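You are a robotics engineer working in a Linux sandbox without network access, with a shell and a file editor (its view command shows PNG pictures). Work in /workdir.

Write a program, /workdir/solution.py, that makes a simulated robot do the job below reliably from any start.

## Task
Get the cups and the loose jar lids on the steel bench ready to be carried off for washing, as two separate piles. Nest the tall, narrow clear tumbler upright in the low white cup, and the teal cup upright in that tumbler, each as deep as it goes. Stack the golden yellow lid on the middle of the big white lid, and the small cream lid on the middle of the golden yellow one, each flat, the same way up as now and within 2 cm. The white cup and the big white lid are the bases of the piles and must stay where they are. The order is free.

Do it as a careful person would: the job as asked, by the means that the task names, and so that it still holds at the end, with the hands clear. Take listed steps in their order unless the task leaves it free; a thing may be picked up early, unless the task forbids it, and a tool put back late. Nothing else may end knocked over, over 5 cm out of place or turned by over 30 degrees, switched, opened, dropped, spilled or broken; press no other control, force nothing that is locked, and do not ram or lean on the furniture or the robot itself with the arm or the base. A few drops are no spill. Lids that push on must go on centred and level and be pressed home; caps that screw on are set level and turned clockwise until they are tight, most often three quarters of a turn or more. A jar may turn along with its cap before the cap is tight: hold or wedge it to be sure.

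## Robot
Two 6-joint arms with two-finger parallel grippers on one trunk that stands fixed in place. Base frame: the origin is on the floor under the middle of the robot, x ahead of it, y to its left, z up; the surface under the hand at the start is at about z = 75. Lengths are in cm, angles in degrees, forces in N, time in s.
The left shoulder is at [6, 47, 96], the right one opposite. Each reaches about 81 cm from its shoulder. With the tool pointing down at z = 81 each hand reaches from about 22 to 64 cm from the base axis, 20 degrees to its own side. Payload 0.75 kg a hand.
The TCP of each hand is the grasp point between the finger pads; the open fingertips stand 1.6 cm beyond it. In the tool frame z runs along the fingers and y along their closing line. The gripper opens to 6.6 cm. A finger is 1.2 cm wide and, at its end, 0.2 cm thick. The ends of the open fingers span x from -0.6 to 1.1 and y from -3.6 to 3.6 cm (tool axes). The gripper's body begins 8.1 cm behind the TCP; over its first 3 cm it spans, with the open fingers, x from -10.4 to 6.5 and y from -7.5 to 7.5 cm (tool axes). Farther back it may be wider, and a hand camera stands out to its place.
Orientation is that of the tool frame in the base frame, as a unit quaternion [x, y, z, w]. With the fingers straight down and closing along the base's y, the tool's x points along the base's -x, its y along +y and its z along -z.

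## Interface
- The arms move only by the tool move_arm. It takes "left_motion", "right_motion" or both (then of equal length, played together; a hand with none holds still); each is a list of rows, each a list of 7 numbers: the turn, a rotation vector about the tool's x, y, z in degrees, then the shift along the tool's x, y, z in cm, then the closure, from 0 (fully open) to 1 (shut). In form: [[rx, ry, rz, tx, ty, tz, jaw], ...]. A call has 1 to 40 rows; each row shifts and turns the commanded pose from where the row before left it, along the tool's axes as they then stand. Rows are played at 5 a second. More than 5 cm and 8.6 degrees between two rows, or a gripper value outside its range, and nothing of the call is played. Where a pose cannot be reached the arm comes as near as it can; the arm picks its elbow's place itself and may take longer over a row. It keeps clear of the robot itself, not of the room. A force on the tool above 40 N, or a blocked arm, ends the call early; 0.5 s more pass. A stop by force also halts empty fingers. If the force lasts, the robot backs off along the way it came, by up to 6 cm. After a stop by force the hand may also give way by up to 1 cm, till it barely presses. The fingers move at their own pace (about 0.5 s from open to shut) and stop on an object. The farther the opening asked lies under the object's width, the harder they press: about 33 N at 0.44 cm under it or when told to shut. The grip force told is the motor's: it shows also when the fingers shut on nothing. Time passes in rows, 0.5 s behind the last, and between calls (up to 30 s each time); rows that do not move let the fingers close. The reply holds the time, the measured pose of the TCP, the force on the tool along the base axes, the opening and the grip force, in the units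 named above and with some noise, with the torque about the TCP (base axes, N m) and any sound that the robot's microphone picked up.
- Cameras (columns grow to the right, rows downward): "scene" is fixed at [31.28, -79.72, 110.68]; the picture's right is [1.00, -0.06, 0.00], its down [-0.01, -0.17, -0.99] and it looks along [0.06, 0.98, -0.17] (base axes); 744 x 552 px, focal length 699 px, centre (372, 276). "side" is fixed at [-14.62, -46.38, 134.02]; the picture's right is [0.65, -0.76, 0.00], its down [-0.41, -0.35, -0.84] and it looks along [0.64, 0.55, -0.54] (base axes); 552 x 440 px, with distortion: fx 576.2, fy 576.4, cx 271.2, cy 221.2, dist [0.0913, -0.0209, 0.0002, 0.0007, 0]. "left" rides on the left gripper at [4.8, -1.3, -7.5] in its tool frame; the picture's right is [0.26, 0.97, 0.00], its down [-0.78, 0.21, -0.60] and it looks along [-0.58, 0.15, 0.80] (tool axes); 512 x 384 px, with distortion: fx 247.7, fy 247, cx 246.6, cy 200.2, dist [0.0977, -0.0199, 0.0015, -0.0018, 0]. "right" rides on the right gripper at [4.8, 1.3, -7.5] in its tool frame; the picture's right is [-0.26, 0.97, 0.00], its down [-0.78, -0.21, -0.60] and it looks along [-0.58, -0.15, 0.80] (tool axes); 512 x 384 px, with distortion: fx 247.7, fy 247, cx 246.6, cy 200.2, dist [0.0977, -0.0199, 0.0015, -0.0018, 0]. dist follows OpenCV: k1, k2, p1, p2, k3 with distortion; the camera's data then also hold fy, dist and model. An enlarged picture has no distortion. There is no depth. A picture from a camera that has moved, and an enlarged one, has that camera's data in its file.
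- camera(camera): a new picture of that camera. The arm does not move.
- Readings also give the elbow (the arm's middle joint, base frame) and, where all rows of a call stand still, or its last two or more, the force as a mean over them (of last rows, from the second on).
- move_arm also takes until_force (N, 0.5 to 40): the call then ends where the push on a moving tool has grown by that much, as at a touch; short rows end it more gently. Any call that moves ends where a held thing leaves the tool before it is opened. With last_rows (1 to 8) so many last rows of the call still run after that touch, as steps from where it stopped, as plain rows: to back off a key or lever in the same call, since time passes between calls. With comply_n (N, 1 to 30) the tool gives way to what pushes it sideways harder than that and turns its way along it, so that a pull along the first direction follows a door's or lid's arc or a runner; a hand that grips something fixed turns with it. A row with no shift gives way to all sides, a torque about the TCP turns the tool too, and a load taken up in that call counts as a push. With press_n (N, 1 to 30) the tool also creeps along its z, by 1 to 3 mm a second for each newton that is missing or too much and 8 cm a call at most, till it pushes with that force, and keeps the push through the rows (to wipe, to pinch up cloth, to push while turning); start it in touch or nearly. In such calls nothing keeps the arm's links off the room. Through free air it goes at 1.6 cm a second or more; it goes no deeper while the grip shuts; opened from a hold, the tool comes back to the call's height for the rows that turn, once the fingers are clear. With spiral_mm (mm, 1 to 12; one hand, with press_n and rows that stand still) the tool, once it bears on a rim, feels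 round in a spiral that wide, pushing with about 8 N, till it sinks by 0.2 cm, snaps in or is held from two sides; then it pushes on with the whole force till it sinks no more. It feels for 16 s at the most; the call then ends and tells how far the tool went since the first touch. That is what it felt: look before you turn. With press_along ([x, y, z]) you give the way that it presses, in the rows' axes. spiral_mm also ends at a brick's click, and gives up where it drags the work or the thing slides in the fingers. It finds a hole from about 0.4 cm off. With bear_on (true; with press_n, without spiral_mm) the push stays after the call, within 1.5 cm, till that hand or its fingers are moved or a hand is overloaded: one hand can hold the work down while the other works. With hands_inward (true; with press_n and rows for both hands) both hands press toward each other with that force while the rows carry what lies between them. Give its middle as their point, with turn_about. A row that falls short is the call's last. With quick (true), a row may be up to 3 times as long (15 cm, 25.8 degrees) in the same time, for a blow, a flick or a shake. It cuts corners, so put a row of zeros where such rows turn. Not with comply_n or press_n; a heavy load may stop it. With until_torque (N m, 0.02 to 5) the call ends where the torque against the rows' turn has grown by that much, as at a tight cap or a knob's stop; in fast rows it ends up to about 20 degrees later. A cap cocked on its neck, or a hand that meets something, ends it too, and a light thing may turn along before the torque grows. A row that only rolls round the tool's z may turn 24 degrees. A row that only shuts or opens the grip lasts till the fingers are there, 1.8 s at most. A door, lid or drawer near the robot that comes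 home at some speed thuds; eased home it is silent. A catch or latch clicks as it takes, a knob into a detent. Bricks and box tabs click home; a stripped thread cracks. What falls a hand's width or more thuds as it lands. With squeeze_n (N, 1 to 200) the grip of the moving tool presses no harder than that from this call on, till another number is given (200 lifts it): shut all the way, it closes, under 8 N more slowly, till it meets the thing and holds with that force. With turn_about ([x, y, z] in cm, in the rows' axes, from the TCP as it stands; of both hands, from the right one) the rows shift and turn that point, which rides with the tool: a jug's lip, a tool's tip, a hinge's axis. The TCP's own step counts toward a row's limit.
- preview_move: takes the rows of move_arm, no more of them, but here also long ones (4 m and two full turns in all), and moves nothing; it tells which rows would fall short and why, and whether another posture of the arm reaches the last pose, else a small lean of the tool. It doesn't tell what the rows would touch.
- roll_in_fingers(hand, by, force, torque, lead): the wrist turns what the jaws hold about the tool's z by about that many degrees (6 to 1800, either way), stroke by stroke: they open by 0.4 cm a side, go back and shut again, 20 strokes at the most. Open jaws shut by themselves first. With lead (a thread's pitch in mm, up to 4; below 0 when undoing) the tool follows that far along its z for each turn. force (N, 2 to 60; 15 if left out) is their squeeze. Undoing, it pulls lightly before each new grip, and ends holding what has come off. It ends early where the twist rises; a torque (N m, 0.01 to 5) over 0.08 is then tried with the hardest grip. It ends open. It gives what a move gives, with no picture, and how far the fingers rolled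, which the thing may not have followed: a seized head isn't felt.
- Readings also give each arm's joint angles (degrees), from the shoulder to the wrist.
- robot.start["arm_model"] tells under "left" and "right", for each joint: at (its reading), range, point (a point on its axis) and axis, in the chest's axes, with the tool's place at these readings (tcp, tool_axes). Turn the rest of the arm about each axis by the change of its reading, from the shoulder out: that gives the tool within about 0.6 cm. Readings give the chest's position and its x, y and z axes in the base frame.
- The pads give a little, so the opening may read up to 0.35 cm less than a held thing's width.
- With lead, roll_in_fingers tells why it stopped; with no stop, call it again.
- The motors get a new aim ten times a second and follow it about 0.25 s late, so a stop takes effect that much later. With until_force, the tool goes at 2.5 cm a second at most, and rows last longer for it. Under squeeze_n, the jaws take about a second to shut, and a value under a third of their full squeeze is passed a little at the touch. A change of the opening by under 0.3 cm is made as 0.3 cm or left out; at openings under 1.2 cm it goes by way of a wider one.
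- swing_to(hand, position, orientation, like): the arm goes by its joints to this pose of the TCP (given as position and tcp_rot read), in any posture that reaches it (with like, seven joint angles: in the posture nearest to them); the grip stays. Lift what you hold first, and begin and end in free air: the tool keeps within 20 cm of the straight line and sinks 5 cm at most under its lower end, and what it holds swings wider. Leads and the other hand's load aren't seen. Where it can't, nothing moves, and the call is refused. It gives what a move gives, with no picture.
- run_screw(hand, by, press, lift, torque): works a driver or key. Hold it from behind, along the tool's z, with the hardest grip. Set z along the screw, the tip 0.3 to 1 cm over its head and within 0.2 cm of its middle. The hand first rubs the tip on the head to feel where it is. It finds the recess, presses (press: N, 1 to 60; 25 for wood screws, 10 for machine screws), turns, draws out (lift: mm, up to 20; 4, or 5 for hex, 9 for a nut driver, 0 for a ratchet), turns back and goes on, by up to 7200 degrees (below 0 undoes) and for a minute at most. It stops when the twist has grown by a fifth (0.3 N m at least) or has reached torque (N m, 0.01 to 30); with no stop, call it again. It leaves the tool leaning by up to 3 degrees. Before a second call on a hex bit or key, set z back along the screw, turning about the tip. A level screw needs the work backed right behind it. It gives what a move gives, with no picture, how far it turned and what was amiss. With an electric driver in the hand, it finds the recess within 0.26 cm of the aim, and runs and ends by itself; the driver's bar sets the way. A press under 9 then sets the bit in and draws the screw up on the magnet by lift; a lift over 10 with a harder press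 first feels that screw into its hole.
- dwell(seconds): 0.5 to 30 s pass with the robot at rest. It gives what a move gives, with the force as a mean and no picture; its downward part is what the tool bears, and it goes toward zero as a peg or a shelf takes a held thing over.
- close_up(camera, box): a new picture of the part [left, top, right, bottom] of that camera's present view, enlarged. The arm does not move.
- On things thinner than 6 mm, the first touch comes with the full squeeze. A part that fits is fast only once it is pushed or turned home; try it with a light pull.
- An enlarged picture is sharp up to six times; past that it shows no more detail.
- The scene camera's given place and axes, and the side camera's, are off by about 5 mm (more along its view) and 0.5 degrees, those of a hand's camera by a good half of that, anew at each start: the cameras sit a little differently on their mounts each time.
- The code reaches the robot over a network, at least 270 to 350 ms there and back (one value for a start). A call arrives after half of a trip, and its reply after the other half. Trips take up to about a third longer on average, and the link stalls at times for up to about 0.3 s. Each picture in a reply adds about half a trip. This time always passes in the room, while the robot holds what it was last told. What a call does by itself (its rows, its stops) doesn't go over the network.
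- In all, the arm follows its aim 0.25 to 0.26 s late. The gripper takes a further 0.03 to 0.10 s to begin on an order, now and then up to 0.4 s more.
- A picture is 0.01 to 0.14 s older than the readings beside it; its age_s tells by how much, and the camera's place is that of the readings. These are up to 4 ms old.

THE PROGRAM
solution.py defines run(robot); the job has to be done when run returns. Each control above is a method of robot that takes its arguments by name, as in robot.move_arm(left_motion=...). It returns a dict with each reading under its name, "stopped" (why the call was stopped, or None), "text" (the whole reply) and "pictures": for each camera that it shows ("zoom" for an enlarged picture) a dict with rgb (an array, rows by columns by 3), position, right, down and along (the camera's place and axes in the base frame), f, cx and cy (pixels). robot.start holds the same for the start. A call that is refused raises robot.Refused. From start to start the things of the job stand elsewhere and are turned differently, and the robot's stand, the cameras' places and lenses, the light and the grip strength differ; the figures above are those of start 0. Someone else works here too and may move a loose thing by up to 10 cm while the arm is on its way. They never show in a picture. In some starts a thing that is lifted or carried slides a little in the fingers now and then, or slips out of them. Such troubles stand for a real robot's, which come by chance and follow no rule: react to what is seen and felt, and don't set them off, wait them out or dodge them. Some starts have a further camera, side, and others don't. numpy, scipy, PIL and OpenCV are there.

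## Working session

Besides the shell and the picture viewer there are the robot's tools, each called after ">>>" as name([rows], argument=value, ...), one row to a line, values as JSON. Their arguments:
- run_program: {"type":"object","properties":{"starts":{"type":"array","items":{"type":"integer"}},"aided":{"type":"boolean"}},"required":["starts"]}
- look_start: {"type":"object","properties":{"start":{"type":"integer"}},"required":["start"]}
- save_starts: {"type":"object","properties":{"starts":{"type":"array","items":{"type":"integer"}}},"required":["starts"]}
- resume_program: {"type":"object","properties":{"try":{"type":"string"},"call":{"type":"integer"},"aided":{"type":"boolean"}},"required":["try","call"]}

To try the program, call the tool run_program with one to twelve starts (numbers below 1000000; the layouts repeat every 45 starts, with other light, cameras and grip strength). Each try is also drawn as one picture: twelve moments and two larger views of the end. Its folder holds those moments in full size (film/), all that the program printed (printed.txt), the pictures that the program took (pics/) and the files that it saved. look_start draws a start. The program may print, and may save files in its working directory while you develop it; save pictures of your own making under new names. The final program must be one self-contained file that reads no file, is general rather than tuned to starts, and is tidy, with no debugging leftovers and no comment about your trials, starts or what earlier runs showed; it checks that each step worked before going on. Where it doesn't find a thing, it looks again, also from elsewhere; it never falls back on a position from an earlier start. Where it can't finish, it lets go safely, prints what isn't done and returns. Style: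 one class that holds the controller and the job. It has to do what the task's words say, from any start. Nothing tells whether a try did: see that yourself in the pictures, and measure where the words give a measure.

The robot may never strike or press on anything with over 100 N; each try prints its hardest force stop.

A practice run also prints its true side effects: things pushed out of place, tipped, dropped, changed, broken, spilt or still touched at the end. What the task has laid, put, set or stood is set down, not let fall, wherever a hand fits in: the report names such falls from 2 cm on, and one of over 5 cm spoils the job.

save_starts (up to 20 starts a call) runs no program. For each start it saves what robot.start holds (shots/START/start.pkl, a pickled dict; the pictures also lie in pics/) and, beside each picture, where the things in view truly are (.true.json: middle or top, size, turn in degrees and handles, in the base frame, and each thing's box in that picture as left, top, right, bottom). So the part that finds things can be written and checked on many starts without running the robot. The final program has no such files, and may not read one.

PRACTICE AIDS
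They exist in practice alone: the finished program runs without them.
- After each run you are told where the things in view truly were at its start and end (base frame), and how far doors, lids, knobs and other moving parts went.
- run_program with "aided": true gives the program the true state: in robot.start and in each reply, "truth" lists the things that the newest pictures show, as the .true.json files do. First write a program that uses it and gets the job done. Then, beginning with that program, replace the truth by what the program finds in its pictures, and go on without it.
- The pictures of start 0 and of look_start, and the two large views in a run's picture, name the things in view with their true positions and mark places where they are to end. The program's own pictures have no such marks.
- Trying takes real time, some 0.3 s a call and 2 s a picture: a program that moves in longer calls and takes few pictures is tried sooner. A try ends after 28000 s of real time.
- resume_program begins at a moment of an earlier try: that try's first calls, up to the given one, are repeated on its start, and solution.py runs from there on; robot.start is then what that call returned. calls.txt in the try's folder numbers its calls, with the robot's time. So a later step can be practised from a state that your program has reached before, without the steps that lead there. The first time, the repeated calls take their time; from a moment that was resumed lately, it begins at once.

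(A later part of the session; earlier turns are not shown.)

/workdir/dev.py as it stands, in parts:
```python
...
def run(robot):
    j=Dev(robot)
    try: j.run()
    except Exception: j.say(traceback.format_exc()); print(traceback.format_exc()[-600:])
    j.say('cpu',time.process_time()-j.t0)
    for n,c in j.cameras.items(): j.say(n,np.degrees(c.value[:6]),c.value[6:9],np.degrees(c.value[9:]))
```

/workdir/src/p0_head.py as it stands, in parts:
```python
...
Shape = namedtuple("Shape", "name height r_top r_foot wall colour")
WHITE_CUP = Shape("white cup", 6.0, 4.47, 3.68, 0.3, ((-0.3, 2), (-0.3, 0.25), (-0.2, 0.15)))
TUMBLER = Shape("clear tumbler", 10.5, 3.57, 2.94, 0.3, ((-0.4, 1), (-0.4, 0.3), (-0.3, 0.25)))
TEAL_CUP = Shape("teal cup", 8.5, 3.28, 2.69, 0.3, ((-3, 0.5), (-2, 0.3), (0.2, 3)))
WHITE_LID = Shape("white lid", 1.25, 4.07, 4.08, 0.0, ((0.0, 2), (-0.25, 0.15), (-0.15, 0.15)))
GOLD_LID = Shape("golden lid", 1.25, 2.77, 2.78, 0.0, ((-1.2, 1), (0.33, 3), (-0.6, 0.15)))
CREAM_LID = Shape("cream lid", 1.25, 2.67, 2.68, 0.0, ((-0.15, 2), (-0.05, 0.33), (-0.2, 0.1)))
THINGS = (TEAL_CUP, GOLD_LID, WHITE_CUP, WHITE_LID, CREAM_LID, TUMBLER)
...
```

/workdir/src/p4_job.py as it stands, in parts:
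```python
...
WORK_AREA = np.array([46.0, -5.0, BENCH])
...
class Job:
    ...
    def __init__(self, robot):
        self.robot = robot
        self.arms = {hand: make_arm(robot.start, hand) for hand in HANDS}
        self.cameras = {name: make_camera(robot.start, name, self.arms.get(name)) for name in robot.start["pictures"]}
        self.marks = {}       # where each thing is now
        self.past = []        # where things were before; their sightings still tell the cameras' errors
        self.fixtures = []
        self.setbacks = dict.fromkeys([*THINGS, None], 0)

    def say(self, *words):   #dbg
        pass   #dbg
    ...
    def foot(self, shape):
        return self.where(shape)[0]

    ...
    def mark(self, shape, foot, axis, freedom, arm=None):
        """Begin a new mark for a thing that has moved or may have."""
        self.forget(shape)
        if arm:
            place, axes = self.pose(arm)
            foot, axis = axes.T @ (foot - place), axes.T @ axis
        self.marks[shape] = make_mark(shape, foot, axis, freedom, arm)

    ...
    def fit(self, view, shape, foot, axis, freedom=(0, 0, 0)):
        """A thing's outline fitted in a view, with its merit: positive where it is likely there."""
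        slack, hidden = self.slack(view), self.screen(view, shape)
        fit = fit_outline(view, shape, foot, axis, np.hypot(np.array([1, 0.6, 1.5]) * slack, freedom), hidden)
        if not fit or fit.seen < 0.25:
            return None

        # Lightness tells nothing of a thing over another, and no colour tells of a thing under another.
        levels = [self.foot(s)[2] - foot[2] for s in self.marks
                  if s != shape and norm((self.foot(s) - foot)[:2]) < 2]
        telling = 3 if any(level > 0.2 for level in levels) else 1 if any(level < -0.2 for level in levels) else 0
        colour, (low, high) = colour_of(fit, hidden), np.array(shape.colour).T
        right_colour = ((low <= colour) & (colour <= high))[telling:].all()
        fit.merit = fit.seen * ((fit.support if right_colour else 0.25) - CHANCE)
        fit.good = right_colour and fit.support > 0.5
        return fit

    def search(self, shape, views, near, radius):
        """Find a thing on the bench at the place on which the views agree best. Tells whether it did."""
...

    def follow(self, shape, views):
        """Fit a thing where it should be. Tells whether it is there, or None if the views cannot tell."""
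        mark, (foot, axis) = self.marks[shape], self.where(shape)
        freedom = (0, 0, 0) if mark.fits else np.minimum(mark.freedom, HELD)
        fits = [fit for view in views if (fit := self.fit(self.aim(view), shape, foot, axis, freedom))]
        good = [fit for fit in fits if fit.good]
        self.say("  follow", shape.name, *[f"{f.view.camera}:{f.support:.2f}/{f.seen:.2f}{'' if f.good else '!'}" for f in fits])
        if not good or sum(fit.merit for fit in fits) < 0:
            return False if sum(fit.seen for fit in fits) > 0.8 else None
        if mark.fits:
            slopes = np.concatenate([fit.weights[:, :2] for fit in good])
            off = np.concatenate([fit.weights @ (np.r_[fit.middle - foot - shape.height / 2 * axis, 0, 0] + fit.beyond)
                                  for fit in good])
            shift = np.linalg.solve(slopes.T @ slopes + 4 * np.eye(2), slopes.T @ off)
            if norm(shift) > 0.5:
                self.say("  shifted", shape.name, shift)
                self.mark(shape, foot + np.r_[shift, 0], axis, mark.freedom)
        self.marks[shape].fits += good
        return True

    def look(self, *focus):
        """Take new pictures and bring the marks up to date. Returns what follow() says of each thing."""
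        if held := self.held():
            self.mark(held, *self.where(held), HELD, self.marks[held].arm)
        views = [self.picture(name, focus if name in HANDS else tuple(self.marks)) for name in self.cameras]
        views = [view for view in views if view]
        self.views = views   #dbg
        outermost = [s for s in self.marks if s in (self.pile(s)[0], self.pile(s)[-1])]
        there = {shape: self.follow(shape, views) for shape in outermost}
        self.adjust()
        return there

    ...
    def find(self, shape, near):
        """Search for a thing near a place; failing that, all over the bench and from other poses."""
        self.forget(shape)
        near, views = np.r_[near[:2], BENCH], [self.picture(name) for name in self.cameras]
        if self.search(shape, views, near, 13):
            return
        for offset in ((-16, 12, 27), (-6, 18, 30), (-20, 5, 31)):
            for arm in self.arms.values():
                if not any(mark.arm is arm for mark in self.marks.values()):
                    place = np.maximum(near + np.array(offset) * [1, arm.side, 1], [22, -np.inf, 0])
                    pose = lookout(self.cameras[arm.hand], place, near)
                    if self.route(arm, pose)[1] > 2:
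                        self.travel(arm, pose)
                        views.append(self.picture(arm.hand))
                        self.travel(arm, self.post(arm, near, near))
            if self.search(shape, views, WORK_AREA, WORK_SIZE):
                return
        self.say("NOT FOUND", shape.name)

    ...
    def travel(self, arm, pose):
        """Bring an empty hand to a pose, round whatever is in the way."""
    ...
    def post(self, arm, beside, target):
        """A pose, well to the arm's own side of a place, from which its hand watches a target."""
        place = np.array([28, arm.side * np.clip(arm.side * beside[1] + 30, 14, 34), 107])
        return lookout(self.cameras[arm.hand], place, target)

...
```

>>> run_program(starts=[7,4,5,6], aided=true)

```text
start 7: the program ran to its end; ended at 290 s after 171 calls; force stops 0; side effects: none; picture: runs/009_start7/film.png
truly, at the start (base frame, cm): tooth glass middle [62.0, -15.6, 80.3], turned 79.0 degrees; weighing cup middle [30.9, -16.8, 78.0], turned 94.0 degrees; rinsing cup middle [62.2, -4.6, 79.3], turned 91.0 degrees; day cream lid middle [49.0, 5.0, 75.6], turned 90.0 degrees; night cream lid middle [37.0, 7.0, 75.6], turned 90.0 degrees; eye balm lid middle [45.0, 15.0, 75.6], turned 90.0 degrees; shoe polisher switch middle [53.5, 28.0, 85.0], slid to 0.0 (shut 0.0, open 2.2); polishing brush middle [63.0, 9.3, 87.0], turned to -0.0 degrees (shut 0.0, open 360.0); shoe polisher middle [63.0, 24.0, 85.0], turned -90.0 degrees
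truly, at the end (base frame, cm): tooth glass middle [30.9, -16.9, 80.7], turned 77.0 degrees; weighing cup middle [30.9, -16.8, 78.0], turned 94.0 degrees; rinsing cup middle [30.9, -16.9, 83.0], turned 81.0 degrees; day cream lid middle [37.1, 6.9, 76.9], turned 90.0 degrees; night cream lid middle [37.0, 7.0, 75.6], turned 90.0 degrees; eye balm lid middle [36.9, 6.9, 78.2], turned 60.0 degrees; shoe polisher switch middle [53.5, 28.0, 85.0], slid to 0.0 (shut 0.0, open 2.2); left ankle boot middle [37.0, 57.0, 84.3], turned 90.0 degrees; shoe polisher middle [63.0, 24.0, 85.0], turned -90.0 degrees; shoe dryer middle [53.5, -37.0, 87.5], turned -90.0 degrees; shoe dryer start button middle [64.7, -47.0, 89.0], slid to -0.0 (shut 0.0, open 0.3); polishing brush middle [63.0, 9.3, 87.0], turned to -0.0 degrees (shut 0.0, open 360.0); left trainer middle [43.0, -65.0, 81.0], turned 180.0 degrees
truly, parts that move: shoe polisher switch slides from 0 (shut) to 22 (open) mm: 0 at the start, 0 to 0 on the way, 0 at the end; polishing brush turns from 0 (shut) to 360 (open) degrees: -0 at the start, -0 to -0 on the way, -0 at the end; shoe dryer start button slides from 0 (shut) to 3 (open) mm: -0 at the start, -0 to -0 on the way, -0 at the end

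start 4: the program ran to its end; ended at 305 s after 181 calls; force stops 0; side effects: none; picture: runs/009_start4/film.png
truly, at the start (base frame, cm): tooth glass middle [43.7, -9.0, 80.3], turned 145.0 degrees; weighing cup middle [29.8, -19.7, 78.0], turned 33.0 degrees; rinsing cup middle [57.0, -10.9, 79.3], turned -79.0 degrees; day cream lid middle [44.0, 0.0, 75.6], turned 90.0 degrees; night cream lid middle [32.0, 2.0, 75.6], turned 90.0 degrees; eye balm lid middle [40.0, 10.0, 75.6], turned 90.0 degrees; shoe polisher switch middle [48.5, 23.0, 85.0], slid to 0.0 (shut 0.0, open 2.2); polishing brush middle [58.0, 4.3, 87.0], turned to -0.0 degrees (shut 0.0, open 360.0); shoe polisher middle [58.0, 19.0, 85.0], turned -90.0 degrees; shoe dryer middle [48.5, -42.0, 87.5], turned -90.0 degrees; shoe dryer start button middle [59.7, -52.0, 89.0], slid to -0.0 (shut 0.0, open 0.3)
truly, at the end (base frame, cm): tooth glass middle [29.8, -19.7, 80.7], turned 144.0 degrees; weighing cup middle [29.8, -19.7, 78.0], turned 33.0 degrees; rinsing cup middle [29.8, -19.7, 83.0], turned -73.0 degrees; day cream lid middle [31.9, 1.8, 76.9], turned 90.0 degrees; night cream lid middle [31.8, 1.9, 75.6], turned 90.0 degrees; eye balm lid middle [31.9, 1.8, 78.2], turned 90.0 degrees; shoe polisher switch middle [48.5, 23.0, 85.0], slid to 0.0 (shut 0.0, open 2.2); left ankle boot middle [32.0, 52.0, 84.3], turned 90.0 degrees; shoe polisher middle [58.0, 19.0, 85.0], turned -90.0 degrees; shoe dryer middle [48.5, -42.0, 87.5], turned -90.0 degrees; shoe dryer start button middle [59.7, -52.0, 89.0], slid to -0.0 (shut 0.0, open 0.3); polishing brush middle [58.0, 4.3, 87.0], turned to -0.0 degrees (shut 0.0, open 360.0)
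truly, parts that move: shoe polisher switch slides from 0 (shut) to 22 (open) mm: 0 at the start, 0 to 0 on the way, 0 at the end; polishing brush turns from 0 (shut) to 360 (open) degrees: -0 at the start, -0 to -0 on the way, -0 at the end; shoe dryer start button slides from 0 (shut) to 3 (open) mm: -0 at the start, -0 to -0 on the way, -0 at the end
Setback: the clear tumbler is not seen where it should be.

start 5: the program ran to its end; ended at 332 s after 201 calls; force stops 0; side effects: none; picture: runs/009_start5/film.png
truly, at the start (base frame, cm): tooth glass middle [49.8, -21.2, 80.3], turned 175.0 degrees; weighing cup middle [33.3, -18.4, 78.0], turned -152.0 degrees; rinsing cup middle [55.6, -10.1, 79.3], turned 134.0 degrees; day cream lid middle [44.0, 0.0, 75.6], turned 90.0 degrees; night cream lid middle [32.0, 2.0, 75.6], turned 90.0 degrees; eye balm lid middle [40.0, 10.0, 75.6], turned 90.0 degrees; shoe polisher switch middle [48.5, 23.0, 85.0], slid to 0.0 (shut 0.0, open 2.2); polishing brush middle [58.0, 4.3, 87.0], turned to -0.0 degrees (shut 0.0, open 360.0); shoe polisher middle [58.0, 19.0, 85.0], turned -90.0 degrees
truly, at the end (base frame, cm): tooth glass middle [33.2, -18.3, 80.7], turned -177.0 degrees; weighing cup middle [33.3, -18.4, 78.0], turned -152.0 degrees; rinsing cup middle [33.2, -18.3, 83.1], turned 141.0 degrees; day cream lid middle [32.0, 1.9, 76.9], turned 90.0 degrees; night cream lid middle [32.0, 2.1, 75.6], turned 90.0 degrees; eye balm lid middle [32.0, 1.9, 78.2], turned 75.0 degrees; shoe polisher switch middle [48.5, 23.0, 85.0], slid to 0.0 (shut 0.0, open 2.2); shoe polisher middle [58.0, 19.0, 85.0], turned -90.0 degrees; left ankle boot middle [32.0, 52.0, 84.3], turned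 90.0 degrees; shoe dryer middle [48.5, -42.0, 87.5], turned -90.0 degrees; shoe dryer start button middle [59.7, -52.0, 89.0], slid to -0.0 (shut 0.0, open 0.3); polishing brush middle [58.0, 4.3, 87.0], turned to -0.0 degrees (shut 0.0, open 360.0)
truly, parts that move: shoe polisher switch slides from 0 (shut) to 22 (open) mm: 0 at the start, 0 to 0 on the way, 0 at the end; polishing brush turns from 0 (shut) to 360 (open) degrees: -0 at the start, -0 to -0 on the way, -0 at the end; dehumidifier switch slides from 0 (shut) to 20 (open) mm: 0 at the start, 0 to 0 on the way, 0 at the end; shoe dryer start button slides from 0 (shut) to 3 (open) mm: -0 at the start, -0 to -0 on the way, -0 at the end
Setback: the clear tumbler is not seen where it should be.
Setback: the cream lid is not seen where it should be.
Setback: the cream lid is not seen where it should be.
Setback: the cream lid is not seen where it should be.

start 6: the program ran to its end; ended at 308 s after 182 calls; force stops 0; side effects: none; picture: runs/009_start6/film.png
truly, at the start (base frame, cm): tooth glass middle [51.2, -21.8, 80.3], turned 35.0 degrees; weighing cup middle [33.8, -16.2, 78.0], turned -5.0 degrees; rinsing cup middle [47.6, -12.4, 79.3], turned -1.0 degrees; day cream lid middle [44.0, 0.0, 75.6], turned 90.0 degrees; night cream lid middle [32.0, 2.0, 75.6], turned 90.0 degrees; eye balm lid middle [40.0, 10.0, 75.6], turned 90.0 degrees; shoe polisher switch middle [48.5, 23.0, 85.0], slid to 0.0 (shut 0.0, open 2.2); polishing brush middle [58.0, 4.3, 87.0], turned to -0.0 degrees (shut 0.0, open 360.0); shoe dryer middle [48.5, -42.0, 87.5], turned -90.0 degrees; shoe polisher middle [58.0, 19.0, 85.0], turned -90.0 degrees; shoe dryer start button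 middle [59.7, -52.0, 89.0], slid to -0.0 (shut 0.0, open 0.3)
truly, at the end (base frame, cm): tooth glass middle [33.6, -16.2, 80.7], turned 33.0 degrees; weighing cup middle [33.8, -16.2, 78.0], turned -5.0 degrees; rinsing cup middle [33.6, -16.2, 83.0], turned 1.0 degrees; day cream lid middle [32.0, 2.1, 76.9], turned 90.0 degrees; night cream lid middle [32.0, 2.0, 75.6], turned 90.0 degrees; eye balm lid middle [32.1, 2.0, 78.2], turned 60.0 degrees; shoe polisher switch middle [48.5, 23.0, 85.0], slid to 0.0 (shut 0.0, open 2.2); left ankle boot middle [32.0, 52.0, 84.3], turned 90.0 degrees; shoe polisher middle [58.0, 19.0, 85.0], turned -90.0 degrees; shoe dryer middle [48.5, -42.0, 87.5], turned -90.0 degrees; shoe dryer start button middle [59.7, -52.0, 89.0], slid to -0.0 (shut 0.0, open 0.3); polishing brush middle [58.0, 4.3, 87.0], turned to -0.0 degrees (shut 0.0, open 360.0)
truly, parts that move: shoe polisher switch slides from 0 (shut) to 22 (open) mm: 0 at the start, 0 to 0 on the way, 0 at the end; polishing brush turns from 0 (shut) to 360 (open) degrees: -0 at the start, -0 to -0 on the way, -0 at the end; shoe dryer start button slides from 0 (shut) to 3 (open) mm: -0 at the start, -0 to -0 on the way, -0 at the end
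Setback: the clear tumbler is not seen where it should be.
```

```bash
cd /workdir && cat > ev.sh <<'E'
#!/bin/bash
# events of runs
for d in "$@"; do echo "## $d"; grep -E "SETBACK|STOPPED|TEXT|FIND|NOT FOUND|ASIDE|shifted| seat|Traceback|Error" $d/log.txt | cut -c1-${W:-230}; done
E
chmod +x ev.sh; ./ev.sh runs/009*; for s in 4 5 6; do grep -B9 "SETBACK" runs/009_start$s/log.txt | grep -E "follow (cream|clear)|== look" | cut -c1-200; echo; done
```

```text
## runs/009_start4
 96   177 SETBACK the clear tumbler is not seen where it should be
107   186 FIND clear tumbler [ 49.43 -16.58  75.  ] {'name': 'tooth glass', 'centre': [49.0, -16.2, 80.3], 'size': [7.2, 6.8, 10.5], 'yaw': 147.0, 'tilt': 0, 'foot_top_z': [75.0, 85.5]}
169   282  seat -0.07
## runs/009_start5
 98   187 SETBACK the clear tumbler is not seen where it should be
109   197 FIND clear tumbler [ 47.35 -11.98  75.  ] {'name': 'tooth glass', 'centre': [47.8, -12.3, 80.3], 'size': [7.2, 6.8, 10.5], 'yaw': 175.0, 'tilt': 0, 'foot_top_z': [75.0, 85.5]}
173   296  seat -0.00
185   318 SETBACK the cream lid is not seen where it should be
193   318 SETBACK the cream lid is not seen where it should be
201   318 SETBACK the cream lid is not seen where it should be
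## runs/009_start6
 96   181 SETBACK the clear tumbler is not seen where it should be
107   190 FIND clear tumbler [ 44.28 -22.06  75.  ] {'name': 'tooth glass', 'centre': [43.9, -22.0, 80.3], 'size': [7.2, 6.8, 10.5], 'yaw': 35.0, 'tilt': 0, 'foot_top_z': [75.0, 85.5]}
170   287   shifted cream lid [-0.08 -1.14]
170   287  seat -0.07
182   305   shifted cream lid [0.08 0.82]
## runs/009_start7
159   268  seat -0.11
 96   177   follow clear tumbler scene:0.25/0.94! right:0.18/0.92! left:0.29/0.93!
 96   177   follow cream lid scene:0.79/1.00 side:0.76/1.00
 96   177  == look clear t err[-4.76  6.84 -0.05] tilt 0.1/0 z75.0 yaw 147.0

 98   187   follow clear tumbler scene:0.25/0.97! right:0.23/0.91! left:0.20/0.42!
 98   187   follow cream lid scene:0.79/1.00! side:0.61/1.00
 98   187  == look clear t err[ 1.54 -8.57 -0.05] tilt 0.0/0 z75.0 yaw 175.0
185   318   follow cream lid scene:0.70/1.00! right:0.70/1.00! left:0.86/0.58! side:0.63/1.00
185   318  == look cream l err[-0.45  0.24 -0.11] tilt 1.0/0 z77.6 yaw 75.0 | teal cu err[-0.47  0.26 -0.04] tilt 0.2/0 z78.8 yaw 141.0
189   318  == look white c err[-0.4  0.3  0. ] tilt 0.1/0 z75.0 yaw -152.0 | white l err[-0.46  0.2   0.01] tilt 0.0/0 z75.0 yaw 90.0 | golden  err[-0.48  0.29 -0.01] tilt 0.2/0 z76.3 yaw 90.0 | cream
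193   318   follow cream lid scene:0.68/1.00! right:0.71/1.00! left:0.86/0.58! side:0.63/1.00
193   318  == look cream l err[-0.43  0.23 -0.08] tilt 1.1/0 z77.6 yaw 75.0 | teal cu err[-0.44  0.28 -0.02] tilt 0.2/0 z78.8 yaw 141.0
197   318  == look white c err[-0.38  0.3   0.01] tilt 0.1/0 z75.0 yaw -152.0 | white l err[-0.46  0.2   0.01] tilt 0.0/0 z75.0 yaw 90.0 | golden  err[-0.48  0.28 -0.01] tilt 0.1/0 z76.3 yaw 90.0 | cr
201   318   follow cream lid scene:0.69/1.00! right:0.72/1.00! left:0.83/0.59! side:0.61/1.00
201   318  == look cream l err[-0.42  0.23 -0.06] tilt 1.1/0 z77.6 yaw 75.0 | teal cu err[-0.42  0.29 -0.01] tilt 0.2/0 z78.8 yaw 141.0

 96   181   follow clear tumbler scene:0.23/0.83! right:0.23/0.91! left:0.22/0.49! side:0.20/0.71!
 96   181   follow cream lid scene:0.81/1.00 side:0.85/1.00
 96   181  == look clear t err[ 7.65  0.12 -0.04] tilt 0.0/0 z75.0 yaw 35.0
```

```bash
cd /workdir && ls runs/009_start5/look*.jpg | tail -2; grep -n "cream" runs/009_start5/log.txt | grep follow | cut -c1-150 | tail -22; echo; grep -E "follow cream|shifted|follow white lid" runs/009_start6/log.txt | tail -12| cut -c1-150; cp $(ls runs/009_start5/look*.jpg | tail -1) view/a.jpg
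```

```text
runs/009_start5/look28.jpg
runs/009_start5/look29.jpg
118: 73   148   follow cream lid scene:0.86/0.87 right:0.84/0.77 left:0.90/0.92
128: 78   155   follow cream lid scene:0.86/0.75 right:0.86/0.57! left:0.91/0.92 side:0.84/0.72
141: 87   169   follow cream lid scene:0.80/1.00! right:0.82/1.00 left:0.83/1.00 side:0.71/0.78
153: 93   182   follow cream lid scene:0.79/1.00! side:0.59/1.00
161: 98   187   follow cream lid scene:0.79/1.00! side:0.61/1.00
171:105   197   follow cream lid scene:0.77/1.00! side:0.60/1.00
184:115   209   follow cream lid scene:0.74/1.00! side:0.61/1.00
192:120   215   follow cream lid scene:0.74/1.00! side:0.64/1.00
202:127   224   follow cream lid scene:0.74/1.00! side:0.65/1.00
211:132   232   follow cream lid scene:0.74/1.00! right:0.68/0.92! side:0.64/1.00
224:141   248   follow cream lid scene:0.74/1.00! side:0.67/1.00
236:147   258   follow cream lid scene:0.73/1.00! side:0.67/1.00
245:153   266   follow cream lid scene:0.73/0.97! side:0.67/1.00
255:161   277   follow cream lid scene:0.72/0.89! side:0.63/1.00
264:166   286   follow cream lid scene:0.79/1.00! side:0.65/1.00
275:173   296   follow cream lid scene:0.70/1.00! side:0.65/1.00
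284:179   304   follow cream lid scene:0.72/1.00! side:0.62/1.00
294:185   318   follow cream lid scene:0.70/1.00! right:0.70/1.00! left:0.86/0.58! side:0.63/1.00
301:189   318   follow cream lid scene:0.69/1.00! right:0.68/1.00! left:0.80/0.54 side:0.63/1.00
307:193   318   follow cream lid scene:0.68/1.00! right:0.71/1.00! left:0.86/0.58! side:0.63/1.00
314:197   318   follow cream lid scene:0.68/1.00! right:0.65/1.00! left:0.81/0.54 side:0.63/1.00
320:201   318   follow cream lid scene:0.69/1.00! right:0.72/1.00! left:0.83/0.59! side:0.61/1.00

157   268   follow white lid scene:0.77/0.84 side:0.72/0.86
157   268   follow cream lid scene:0.79/1.00 side:0.83/1.00
162   275   follow white lid scene:0.77/0.84 right:0.29/0.27! side:0.79/0.34
162   275   follow cream lid scene:0.82/1.00 right:0.43/0.62! side:0.73/0.29!
170   287   follow white lid scene:0.74/0.84 right:0.61/0.53
170   287   follow cream lid scene:0.79/1.00 right:0.58/0.49
170   287   shifted cream lid [-0.08 -1.14]
176   295   follow white lid scene:0.72/0.84 right:0.54/0.28 side:0.58/0.73
176   295   follow cream lid scene:0.78/1.00 side:0.50/0.66!
182   305   follow white lid scene:0.71/0.84 right:0.59/1.00 left:0.81/0.30 side:0.56/0.88
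182   305   follow cream lid scene:0.75/1.00 right:0.72/1.00 left:0.80/0.85 side:0.77/1.00
182   305   shifted cream lid [0.08 0.82]
```

View /workdir/view/a.jpg

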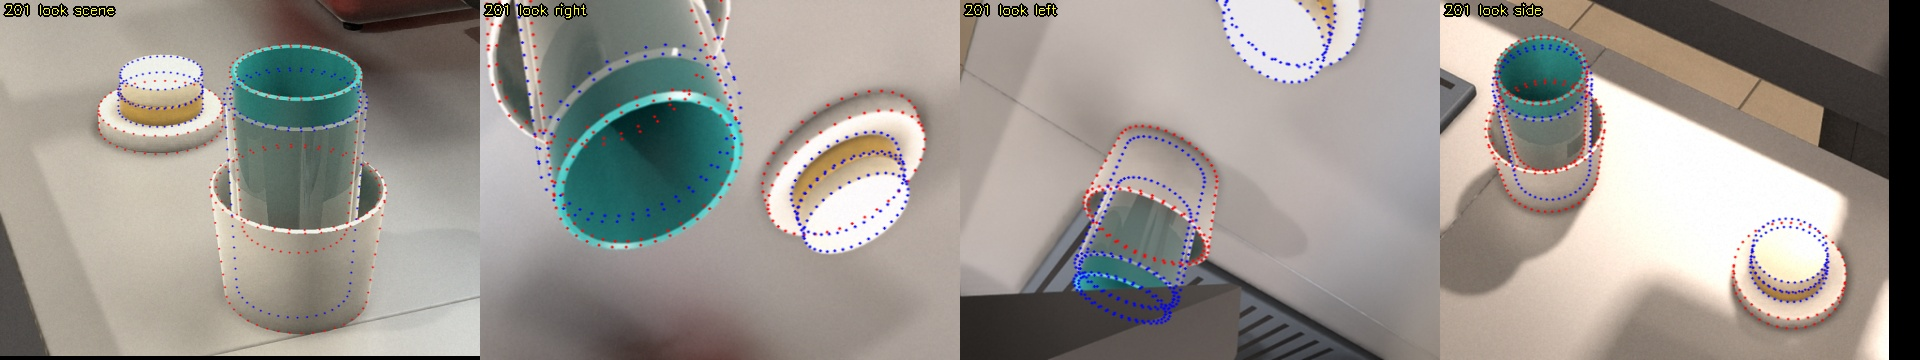

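```bash
cd /workdir && cat > ed.py <<'E'
def sub(f,a,b):
    f={'0':'src/p0_head.py','1':'src/p1_vision.py','2':'src/p2_arm.py','2b':'src/p2b_adjust.py','3':'src/p3_plan.py','4':'src/p4_job.py'}.get(f,f)
    s=open('/workdir/'+f).read(); assert s.count(a)==1,(f,a,s.count(a)); open('/workdir/'+f,'w').write(s.replace(a,b))
E
python3 - <<'E'
from ed import sub
sub('0','((-0.3, 2), (-0.3, 0.25), (-0.2, 0.15))','((-0.3, 2), (-0.4, 0.25), (-0.2, 0.2))')
sub('0','((0.0, 2), (-0.25, 0.15), (-0.15, 0.15))','((-0.05, 2), (-0.4, 0.2), (-0.2, 0.2))')
sub('0','((-0.15, 2), (-0.05, 0.33), (-0.2, 0.1))','((-0.15, 2), (-0.35, 0.33), (-0.2, 0.2))')
sub('4','''    def follow(self, shape, views):
        """Fit a thing where it should be. Tells whether it is there, or None if the views cannot tell."""''','''    def follow(self, shape, views, closely):
        """Fit a thing where it should be. Tells whether it is there, or None if the views cannot tell.

        A small shift of the thing is believed only if it is watched `closely`.
        """''')
sub('4','''                self.say("  shifted", shape.name, shift)
''','''                self.say("  shifted", shape.name, shift, closely)
                if not closely:
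                    return True
''')
sub('4','self.follow(shape, views) for shape in outermost','self.follow(shape, views, shape in focus) for shape in outermost')
sub('4','''        fit.merit = fit.seen''','''        fit.colour, fit.telling = colour, telling   #dbg
        fit.merit = fit.seen''')
sub('4','''        good = [fit for fit in fits if fit.good]
        self.say("  follow"''','''        good = [fit for fit in fits if fit.good]
        self.stats += [(shape.name, f.view.camera, f.support, f.seen, f.colour, f.telling, bool(mark.arm), closely) for f in fits]   #dbg
        self.say("  follow"''')
sub('4','''        self.fixtures = []
''','''        self.fixtures = []
        self.stats = []   #dbg
''')
sub('4','''            for arm in self.arms.values():
                self.travel(arm, self.post(arm, WORK_AREA, WORK_AREA))
''','''            middle = np.mean([self.foot(s) for s in self.marks] or [WORK_AREA], 0)
            for arm in self.arms.values():
                self.travel(arm, self.post(arm, middle, middle))
''')
sub('dev.py',"    j.say('cpu',time.process_time()-j.t0)","    pickle.dump(j.stats,open('stats.pkl','wb'))\n    j.say('cpu',time.process_time()-j.t0)")
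E
python3 build.py && python3 -c "import main" && python3 - <<'E'
import glob,re,numpy as np
M=[]
for f in glob.glob('/workdir/runs/009*/log.txt'):
    on=False
    for l in open(f):
        on|='survey' in l
        m=re.search(r'drive (\w+) (\d+) \[([^\]]*)\]',l)
        if m and on: M.append([int(m[2]),*map(float,m[3].split())])
M=np.array(M); print(len(M),M[:,1:].mean(0),M[:,1:].std(0),np.abs(M[:,1:]).max(0))
E
```

```text
196 [ 0.00173469 -0.00040816 -0.00882653] [0.06856437 0.06905955 0.16109368] [0.22 0.22 0.81]
```

>>> run_program(starts=[9,10,11,12,13,14,16,17], aided=true)

```text
start 9: the program ran to its end; ended at 316 s after 188 calls; force stops 0; side effects: none; picture: runs/010_start9/film.png
truly, at the start (base frame, cm): tooth glass middle [60.5, -21.0, 80.3], turned -93.0 degrees; weighing cup middle [31.7, -18.1, 78.0], turned 37.0 degrees; rinsing cup middle [49.9, -18.1, 79.3], turned 79.0 degrees; day cream lid middle [49.0, -5.0, 75.6], turned 90.0 degrees; night cream lid middle [37.0, -3.0, 75.6], turned 90.0 degrees; eye balm lid middle [45.0, 5.0, 75.6], turned 90.0 degrees; shoe polisher switch middle [53.5, 18.0, 85.0], slid to 0.0 (shut 0.0, open 2.2); polishing brush middle [63.0, -0.7, 87.0], turned to -0.0 degrees (shut 0.0, open 360.0); shoe polisher middle [63.0, 14.0, 85.0], turned -90.0 degrees
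truly, at the end (base frame, cm): tooth glass middle [31.9, -17.9, 80.7], turned -90.0 degrees; weighing cup middle [31.7, -18.1, 78.0], turned 37.0 degrees; rinsing cup middle [31.9, -17.9, 83.0], turned 84.0 degrees; day cream lid middle [37.3, -2.7, 76.9], turned 90.0 degrees; night cream lid middle [37.2, -2.7, 75.6], turned 90.0 degrees; eye balm lid middle [37.2, -2.8, 78.2], turned 74.0 degrees; shoe polisher switch middle [53.5, 18.0, 85.0], slid to 0.0 (shut 0.0, open 2.2); left ankle boot middle [37.0, 47.0, 84.3], turned 90.0 degrees; dehumidifier switch middle [56.5, 50.0, 108.0], slid to 0.0 (shut 0.0, open 2.0); shoe polisher middle [63.0, 14.0, 85.0], turned -90.0 degrees; shoe dryer middle [53.5, -47.0, 87.5], turned -90.0 degrees
truly, parts that move: shoe polisher switch slides from 0 (shut) to 22 (open) mm: 0 at the start, 0 to 0 on the way, 0 at the end; polishing brush turns from 0 (shut) to 360 (open) degrees: -0 at the start, -0 to -0 on the way, -0 at the end; dehumidifier switch slides from 0 (shut) to 20 (open) mm: 0 at the start, 0 to 0 on the way, 0 at the end; shoe dryer start button slides from 0 (shut) to 3 (open) mm: -0 at the start, -0 to -0 on the way, -0 at the end
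Setback: the clear tumbler is not seen where it should be.

start 10: the program ran to its end; ended at 289 s after 168 calls; force stops 0; side effects: none; picture: runs/010_start10/film.png
truly, at the start (base frame, cm): tooth glass middle [49.0, -18.8, 80.3], turned 166.0 degrees; weighing cup middle [30.6, -18.9, 78.0], turned -128.0 degrees; rinsing cup middle [61.0, -10.2, 79.3], turned -8.0 degrees; day cream lid middle [49.0, 0.0, 75.6], turned 90.0 degrees; night cream lid middle [37.0, 2.0, 75.6], turned 90.0 degrees; eye balm lid middle [45.0, 10.0, 75.6], turned 90.0 degrees; shoe polisher switch middle [53.5, 23.0, 85.0], slid to 0.0 (shut 0.0, open 2.2); polishing brush middle [63.0, 4.3, 87.0], turned to -0.0 degrees (shut 0.0, open 360.0); shoe dryer middle [53.5, -42.0, 87.5], turned -90.0 degrees; shoe polisher middle [63.0, 19.0, 85.0], turned -90.0 degrees; shoe dryer start button middle [64.7, -52.0, 89.0], slid to -0.0 (shut 0.0, open 0.3)
truly, at the end (base frame, cm): tooth glass middle [30.4, -19.1, 80.7], turned 164.0 degrees; weighing cup middle [30.6, -18.9, 78.0], turned -128.0 degrees; rinsing cup middle [30.4, -19.1, 83.0], turned -18.0 degrees; day cream lid middle [36.9, 2.0, 76.9], turned 89.0 degrees; night cream lid middle [37.0, 2.0, 75.6], turned 90.0 degrees; eye balm lid middle [37.0, 2.0, 78.2], turned 76.0 degrees; shoe polisher switch middle [53.5, 23.0, 85.0], slid to 0.0 (shut 0.0, open 2.2); left ankle boot middle [37.0, 52.0, 84.3], turned 90.0 degrees; shoe polisher middle [63.0, 19.0, 85.0], turned -90.0 degrees; shoe dryer middle [53.5, -42.0, 87.5], turned -90.0 degrees; polishing brush middle [63.0, 4.3, 87.0], turned to -0.0 degrees (shut 0.0, open 360.0); dehumidifier switch middle [56.5, 55.0, 108.0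], slid to 0.0 (shut 0.0, open 2.0)
truly, parts that move: shoe polisher switch slides from 0 (shut) to 22 (open) mm: 0 at the start, 0 to 0 on the way, 0 at the end; polishing brush turns from 0 (shut) to 360 (open) degrees: -0 at the start, -0 to -0 on the way, -0 at the end; shoe dryer start button slides from 0 (shut) to 3 (open) mm: -0 at the start, -0 to -0 on the way, -0 at the end; dehumidifier switch slides from 0 (shut) to 20 (open) mm: 0 at the start, 0 to 0 on the way, 0 at the end

start 11: the program ran to its end; ended at 299 s after 182 calls; force stops 0; side effects: none; picture: runs/010_start11/film.png
truly, at the start (base frame, cm): tooth glass middle [58.9, -26.6, 80.3], turned 56.0 degrees; weighing cup middle [34.5, -22.7, 78.0], turned 2.0 degrees; rinsing cup middle [61.2, -10.0, 79.3], turned 57.0 degrees; day cream lid middle [49.0, -5.0, 75.6], turned 90.0 degrees; night cream lid middle [37.0, -3.0, 75.6], turned 90.0 degrees; eye balm lid middle [45.0, 5.0, 75.6], turned 90.0 degrees; shoe polisher switch middle [53.5, 18.0, 85.0], slid to 0.0 (shut 0.0, open 2.2); polishing brush middle [63.0, -0.7, 87.0], turned to -0.0 degrees (shut 0.0, open 360.0); shoe polisher middle [63.0, 14.0, 85.0], turned -90.0 degrees
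truly, at the end (base frame, cm): tooth glass middle [34.5, -22.9, 80.7], turned 57.0 degrees; weighing cup middle [34.5, -22.7, 78.0], turned 2.0 degrees; rinsing cup middle [34.5, -22.9, 83.0], turned 53.0 degrees; day cream lid middle [37.1, -3.4, 76.9], turned 91.0 degrees; night cream lid middle [37.1, -3.4, 75.6], turned 90.0 degrees; eye balm lid middle [37.2, -3.5, 78.2], turned 91.0 degrees; shoe polisher switch middle [53.5, 18.0, 85.0], slid to 0.0 (shut 0.0, open 2.2); left ankle boot middle [37.0, 47.0, 84.3], turned 90.0 degrees; shoe polisher middle [63.0, 14.0, 85.0], turned -90.0 degrees; dehumidifier switch middle [56.5, 50.0, 108.0], slid to 0.0 (shut 0.0, open 2.0); shoe dryer middle [53.5, -47.0, 87.5], turned -90.0 degrees; polishing brush middle [63.0, -0.7, 87.0], turned to -0.0 degrees (shut 0.0, open 360.0)
truly, parts that move: shoe polisher switch slides from 0 (shut) to 22 (open) mm: 0 at the start, 0 to 0 on the way, 0 at the end; polishing brush turns from 0 (shut) to 360 (open) degrees: -0 at the start, -0 to -0 on the way, -0 at the end; dehumidifier switch slides from 0 (shut) to 20 (open) mm: 0 at the start, 0 to 0 on the way, 0 at the end; shoe dryer start button slides from 0 (shut) to 3 (open) mm: -0 at the start, -0 to -0 on the way, -0 at the end
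Setback: the teal cup is not seen where it should be.

start 12: the program ran to its end; ended at 308 s after 179 calls; force stops 0; side effects: none; picture: runs/010_start12/film.png
truly, at the start (base frame, cm): tooth glass middle [50.0, -14.5, 80.3], turned -122.0 degrees; weighing cup middle [34.4, -11.0, 78.0], turned 51.0 degrees; rinsing cup middle [63.8, -16.6, 79.3], turned 10.0 degrees; day cream lid middle [54.0, 0.0, 75.6], turned 90.0 degrees; night cream lid middle [42.0, 2.0, 75.6], turned 90.0 degrees; eye balm lid middle [50.0, 10.0, 75.6], turned 90.0 degrees; shoe polisher switch middle [58.5, 23.0, 85.0], slid to 0.0 (shut 0.0, open 2.2); shoe dryer middle [58.5, -42.0, 87.5], turned -90.0 degrees
truly, at the end (base frame, cm): tooth glass middle [34.2, -10.8, 80.7], turned -122.0 degrees; weighing cup middle [34.4, -11.0, 78.0], turned 51.0 degrees; rinsing cup middle [34.2, -10.8, 83.0], turned -8.0 degrees; day cream lid middle [42.0, 1.9, 76.9], turned 90.0 degrees; night cream lid middle [42.0, 1.9, 75.6], turned 90.0 degrees; eye balm lid middle [42.0, 1.9, 78.2], turned 75.0 degrees; shoe polisher switch middle [58.5, 23.0, 85.0], slid to 0.0 (shut 0.0, open 2.2); left ankle boot middle [42.0, 52.0, 84.3], turned 90.0 degrees
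truly, parts that move: shoe polisher switch slides from 0 (shut) to 22 (open) mm: 0 at the start, 0 to 0 on the way, 0 at the end; polishing brush turns from 0 (shut) to 360 (open) degrees: -0 at the start, -0 to -0 on the way, -0 at the end; shoe dryer start button slides from 0 (shut) to 3 (open) mm: -0 at the start, -0 to -0 on the way, -0 at the end

start 13: the program ran to its end; ended at 310 s after 172 calls; force stops 0; side effects: none; picture: runs/010_start13/film.png
truly, at the start (base frame, cm): tooth glass middle [52.3, -20.7, 80.3], turned 149.0 degrees; weighing cup middle [32.8, -11.2, 78.0], turned 157.0 degrees; rinsing cup middle [64.4, -17.0, 79.3], turned 16.0 degrees; day cream lid middle [49.0, 0.0, 75.6], turned 90.0 degrees; night cream lid middle [37.0, 2.0, 75.6], turned 90.0 degrees; eye balm lid middle [45.0, 10.0, 75.6], turned 90.0 degrees; shoe polisher switch middle [53.5, 23.0, 85.0], slid to 0.0 (shut 0.0, open 2.2); polishing brush middle [63.0, 4.3, 87.0], turned to -0.0 degrees (shut 0.0, open 360.0); shoe polisher middle [63.0, 19.0, 85.0], turned -90.0 degrees; shoe dryer middle [53.5, -42.0, 87.5], turned -90.0 degrees; shoe dryer start button middle [64.7, -52.0, 89.0], slid to -0.0 (shut 0.0, open 0.3)
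truly, at the end (base frame, cm): tooth glass middle [32.8, -11.2, 80.7], turned 138.0 degrees; weighing cup middle [32.8, -11.2, 78.0], turned 157.0 degrees; rinsing cup middle [32.8, -11.1, 83.0], turned -4.0 degrees; day cream lid middle [36.9, 1.7, 76.9], turned 88.0 degrees; night cream lid middle [36.8, 1.6, 75.6], turned 89.0 degrees; eye balm lid middle [37.0, 1.7, 78.2], turned 90.0 degrees; shoe polisher switch middle [53.5, 23.0, 85.0], slid to 0.0 (shut 0.0, open 2.2); left ankle boot middle [37.0, 52.0, 84.3], turned 90.0 degrees; shoe polisher middle [63.0, 19.0, 85.0], turned -90.0 degrees; shoe dryer middle [53.5, -42.0, 87.5], turned -90.0 degrees; shoe dryer start button middle [64.7, -52.0, 89.0], slid to -0.0 (shut 0.0, open 0.3)
truly, parts that move: shoe polisher switch slides from 0 (shut) to 22 (open) mm: 0 at the start, 0 to 0 on the way, 0 at the end; polishing brush turns from 0 (shut) to 360 (open) degrees: -0 at the start, -0 to -0 on the way, -0 at the end; shoe dryer start button slides from 0 (shut) to 3 (open) mm: -0 at the start, -0 to -0 on the way, -0 at the end

start 14: the program ran to its end; ended at 380 s after 211 calls; force stops 0; side effects: none; picture: runs/010_start14/film.png
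truly, at the start (base frame, cm): tooth glass middle [50.9, -16.7, 80.3], turned -123.0 degrees; weighing cup middle [33.3, -7.3, 78.0], turned 8.0 degrees; rinsing cup middle [57.2, 1.6, 79.3], turned -106.0 degrees; day cream lid middle [49.0, 5.0, 75.6], turned 90.0 degrees; night cream lid middle [37.0, 7.0, 75.6], turned 90.0 degrees; eye balm lid middle [45.0, 15.0, 75.6], turned 90.0 degrees; shoe polisher switch middle [53.5, 28.0, 85.0], slid to 0.0 (shut 0.0, open 2.2); polishing brush middle [63.0, 9.3, 87.0], turned to -0.0 degrees (shut 0.0, open 360.0); shoe polisher middle [63.0, 24.0, 85.0], turned -90.0 degrees
truly, at the end (base frame, cm): tooth glass middle [33.3, -7.2, 80.7], turned -129.0 degrees; weighing cup middle [33.3, -7.3, 78.0], turned 8.0 degrees; rinsing cup middle [33.3, -7.2, 83.0], turned -88.0 degrees; day cream lid middle [37.1, 7.4, 76.9], turned 62.0 degrees; night cream lid middle [37.0, 7.2, 75.6], turned 90.0 degrees; eye balm lid middle [37.0, 7.3, 78.2], turned 92.0 degrees; left ankle boot middle [37.0, 57.0, 84.3], turned 90.0 degrees; shoe polisher middle [63.0, 24.0, 85.0], turned -90.0 degrees; shoe dryer middle [53.5, -37.0, 87.5], turned -90.0 degrees; shoe dryer start button middle [64.7, -47.0, 89.0], slid to -0.0 (shut 0.0, open 0.3); polishing brush middle [63.0, 9.3, 87.0], turned to -0.0 degrees (shut 0.0, open 360.0)
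truly, parts that move: shoe polisher switch slides from 0 (shut) to 22 (open) mm: 0 at the start, 0 to 0 on the way, 0 at the end; polishing brush turns from 0 (shut) to 360 (open) degrees: -0 at the start, -0 to -0 on the way, -0 at the end; shoe dryer start button slides from 0 (shut) to 3 (open) mm: -0 at the start, -0 to -0 on the way, -0 at the end
Setback: a move was stopped: stopped in row 8 (right hand): the held thing left the tool; the commanded pose is now the measured one.
Setback: the teal cup is not seen where it should be.

start 16: the program ran to its end; ended at 316 s after 190 calls; force stops 0; side effects: none; picture: runs/010_start16/film.png
truly, at the start (base frame, cm): tooth glass middle [51.0, -25.1, 80.3], turned 70.0 degrees; weighing cup middle [30.1, -20.3, 78.0], turned -115.0 degrees; rinsing cup middle [62.3, -19.9, 79.3], turned 84.0 degrees; day cream lid middle [49.0, -5.0, 75.6], turned 90.0 degrees; night cream lid middle [37.0, -3.0, 75.6], turned 90.0 degrees; eye balm lid middle [45.0, 5.0, 75.6], turned 90.0 degrees; shoe polisher switch middle [53.5, 18.0, 85.0], slid to 0.0 (shut 0.0, open 2.2); shoe dryer middle [53.5, -47.0, 87.5], turned -90.0 degrees; polishing brush middle [63.0, -0.7, 87.0], turned to -0.0 degrees (shut 0.0, open 360.0); shoe polisher middle [63.0, 14.0, 85.0], turned -90.0 degrees
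truly, at the end (base frame, cm): tooth glass middle [30.2, -20.3, 80.7], turned 62.0 degrees; weighing cup middle [30.1, -20.3, 78.0], turned -115.0 degrees; rinsing cup middle [30.2, -20.3, 83.0], turned 93.0 degrees; day cream lid middle [37.1, -3.3, 76.9], turned 89.0 degrees; night cream lid middle [37.1, -3.3, 75.6], turned 90.0 degrees; eye balm lid middle [37.1, -3.3, 78.2], turned 90.0 degrees; shoe polisher switch middle [53.5, 18.0, 85.0], slid to 0.0 (shut 0.0, open 2.2); left ankle boot middle [37.0, 47.0, 84.3], turned 90.0 degrees; shoe polisher middle [63.0, 14.0, 85.0], turned -90.0 degrees; dehumidifier switch middle [56.5, 50.0, 108.0], slid to 0.0 (shut 0.0, open 2.0); shoe dryer middle [53.5, -47.0, 87.5], turned -90.0 degrees; polishing brush middle [63.0, -0.7, 87.0], turned to -0.0 degrees (shut 0.0, open 360.0)
truly, parts that move: shoe polisher switch slides from 0 (shut) to 22 (open) mm: 0 at the start, 0 to 0 on the way, 0 at the end; polishing brush turns from 0 (shut) to 360 (open) degrees: -0 at the start, -0 to -0 on the way, -0 at the end; dehumidifier switch slides from 0 (shut) to 20 (open) mm: 0 at the start, 0 to 0 on the way, 0 at the end; shoe dryer start button slides from 0 (shut) to 3 (open) mm: -0 at the start, -0 to -0 on the way, -0 at the end
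Setback: the teal cup is not seen where it should be.

start 17: the program ran to its end; ended at 286 s after 164 calls; force stops 0; side effects: none; picture: runs/010_start17/film.png
truly, at the start (base frame, cm): tooth glass middle [53.0, -17.3, 80.3], turned 34.0 degrees; weighing cup middle [33.4, -24.0, 78.0], turned -69.0 degrees; rinsing cup middle [64.2, -14.4, 79.3], turned 61.0 degrees; day cream lid middle [49.0, -5.0, 75.6], turned 90.0 degrees; night cream lid middle [37.0, -3.0, 75.6], turned 90.0 degrees; eye balm lid middle [45.0, 5.0, 75.6], turned 90.0 degrees; shoe polisher switch middle [53.5, 18.0, 85.0], slid to 0.0 (shut 0.0, open 2.2); polishing brush middle [63.0, -0.7, 87.0], turned to -0.0 degrees (shut 0.0, open 360.0); shoe polisher middle [63.0, 14.0, 85.0], turned -90.0 degrees; left ankle boot middle [37.0, 47.0, 84.3], turned 90.0 degrees
truly, at the end (base frame, cm): tooth glass middle [33.6, -24.0, 80.7], turned 32.0 degrees; weighing cup middle [33.4, -24.0, 78.0], turned -69.0 degrees; rinsing cup middle [33.6, -24.0, 83.0], turned 69.0 degrees; day cream lid middle [37.0, -3.0, 76.9], turned 90.0 degrees; night cream lid middle [37.0, -3.0, 75.6], turned 90.0 degrees; eye balm lid middle [37.0, -3.1, 78.2], turned 74.0 degrees; shoe polisher switch middle [53.5, 18.0, 85.0], slid to 0.0 (shut 0.0, open 2.2); left ankle boot middle [37.0, 47.0, 84.3], turned 90.0 degrees; shoe polisher middle [63.0, 14.0, 85.0], turned -90.0 degrees; polishing brush middle [63.0, -0.7, 87.0], turned to -0.0 degrees (shut 0.0, open 360.0); shoe dryer middle [53.5, -47.0, 87.5], turned -90.0 degrees
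truly, parts that move: shoe polisher switch slides from 0 (shut) to 22 (open) mm: 0 at the start, 0 to 0 on the way, 0 at the end; polishing brush turns from 0 (shut) to 360 (open) degrees: -0 at the start, -0 to -0 on the way, -0 at the end; dehumidifier switch slides from 0 (shut) to 20 (open) mm: 0 at the start, 0 to 0 on the way, 0 at the end
```

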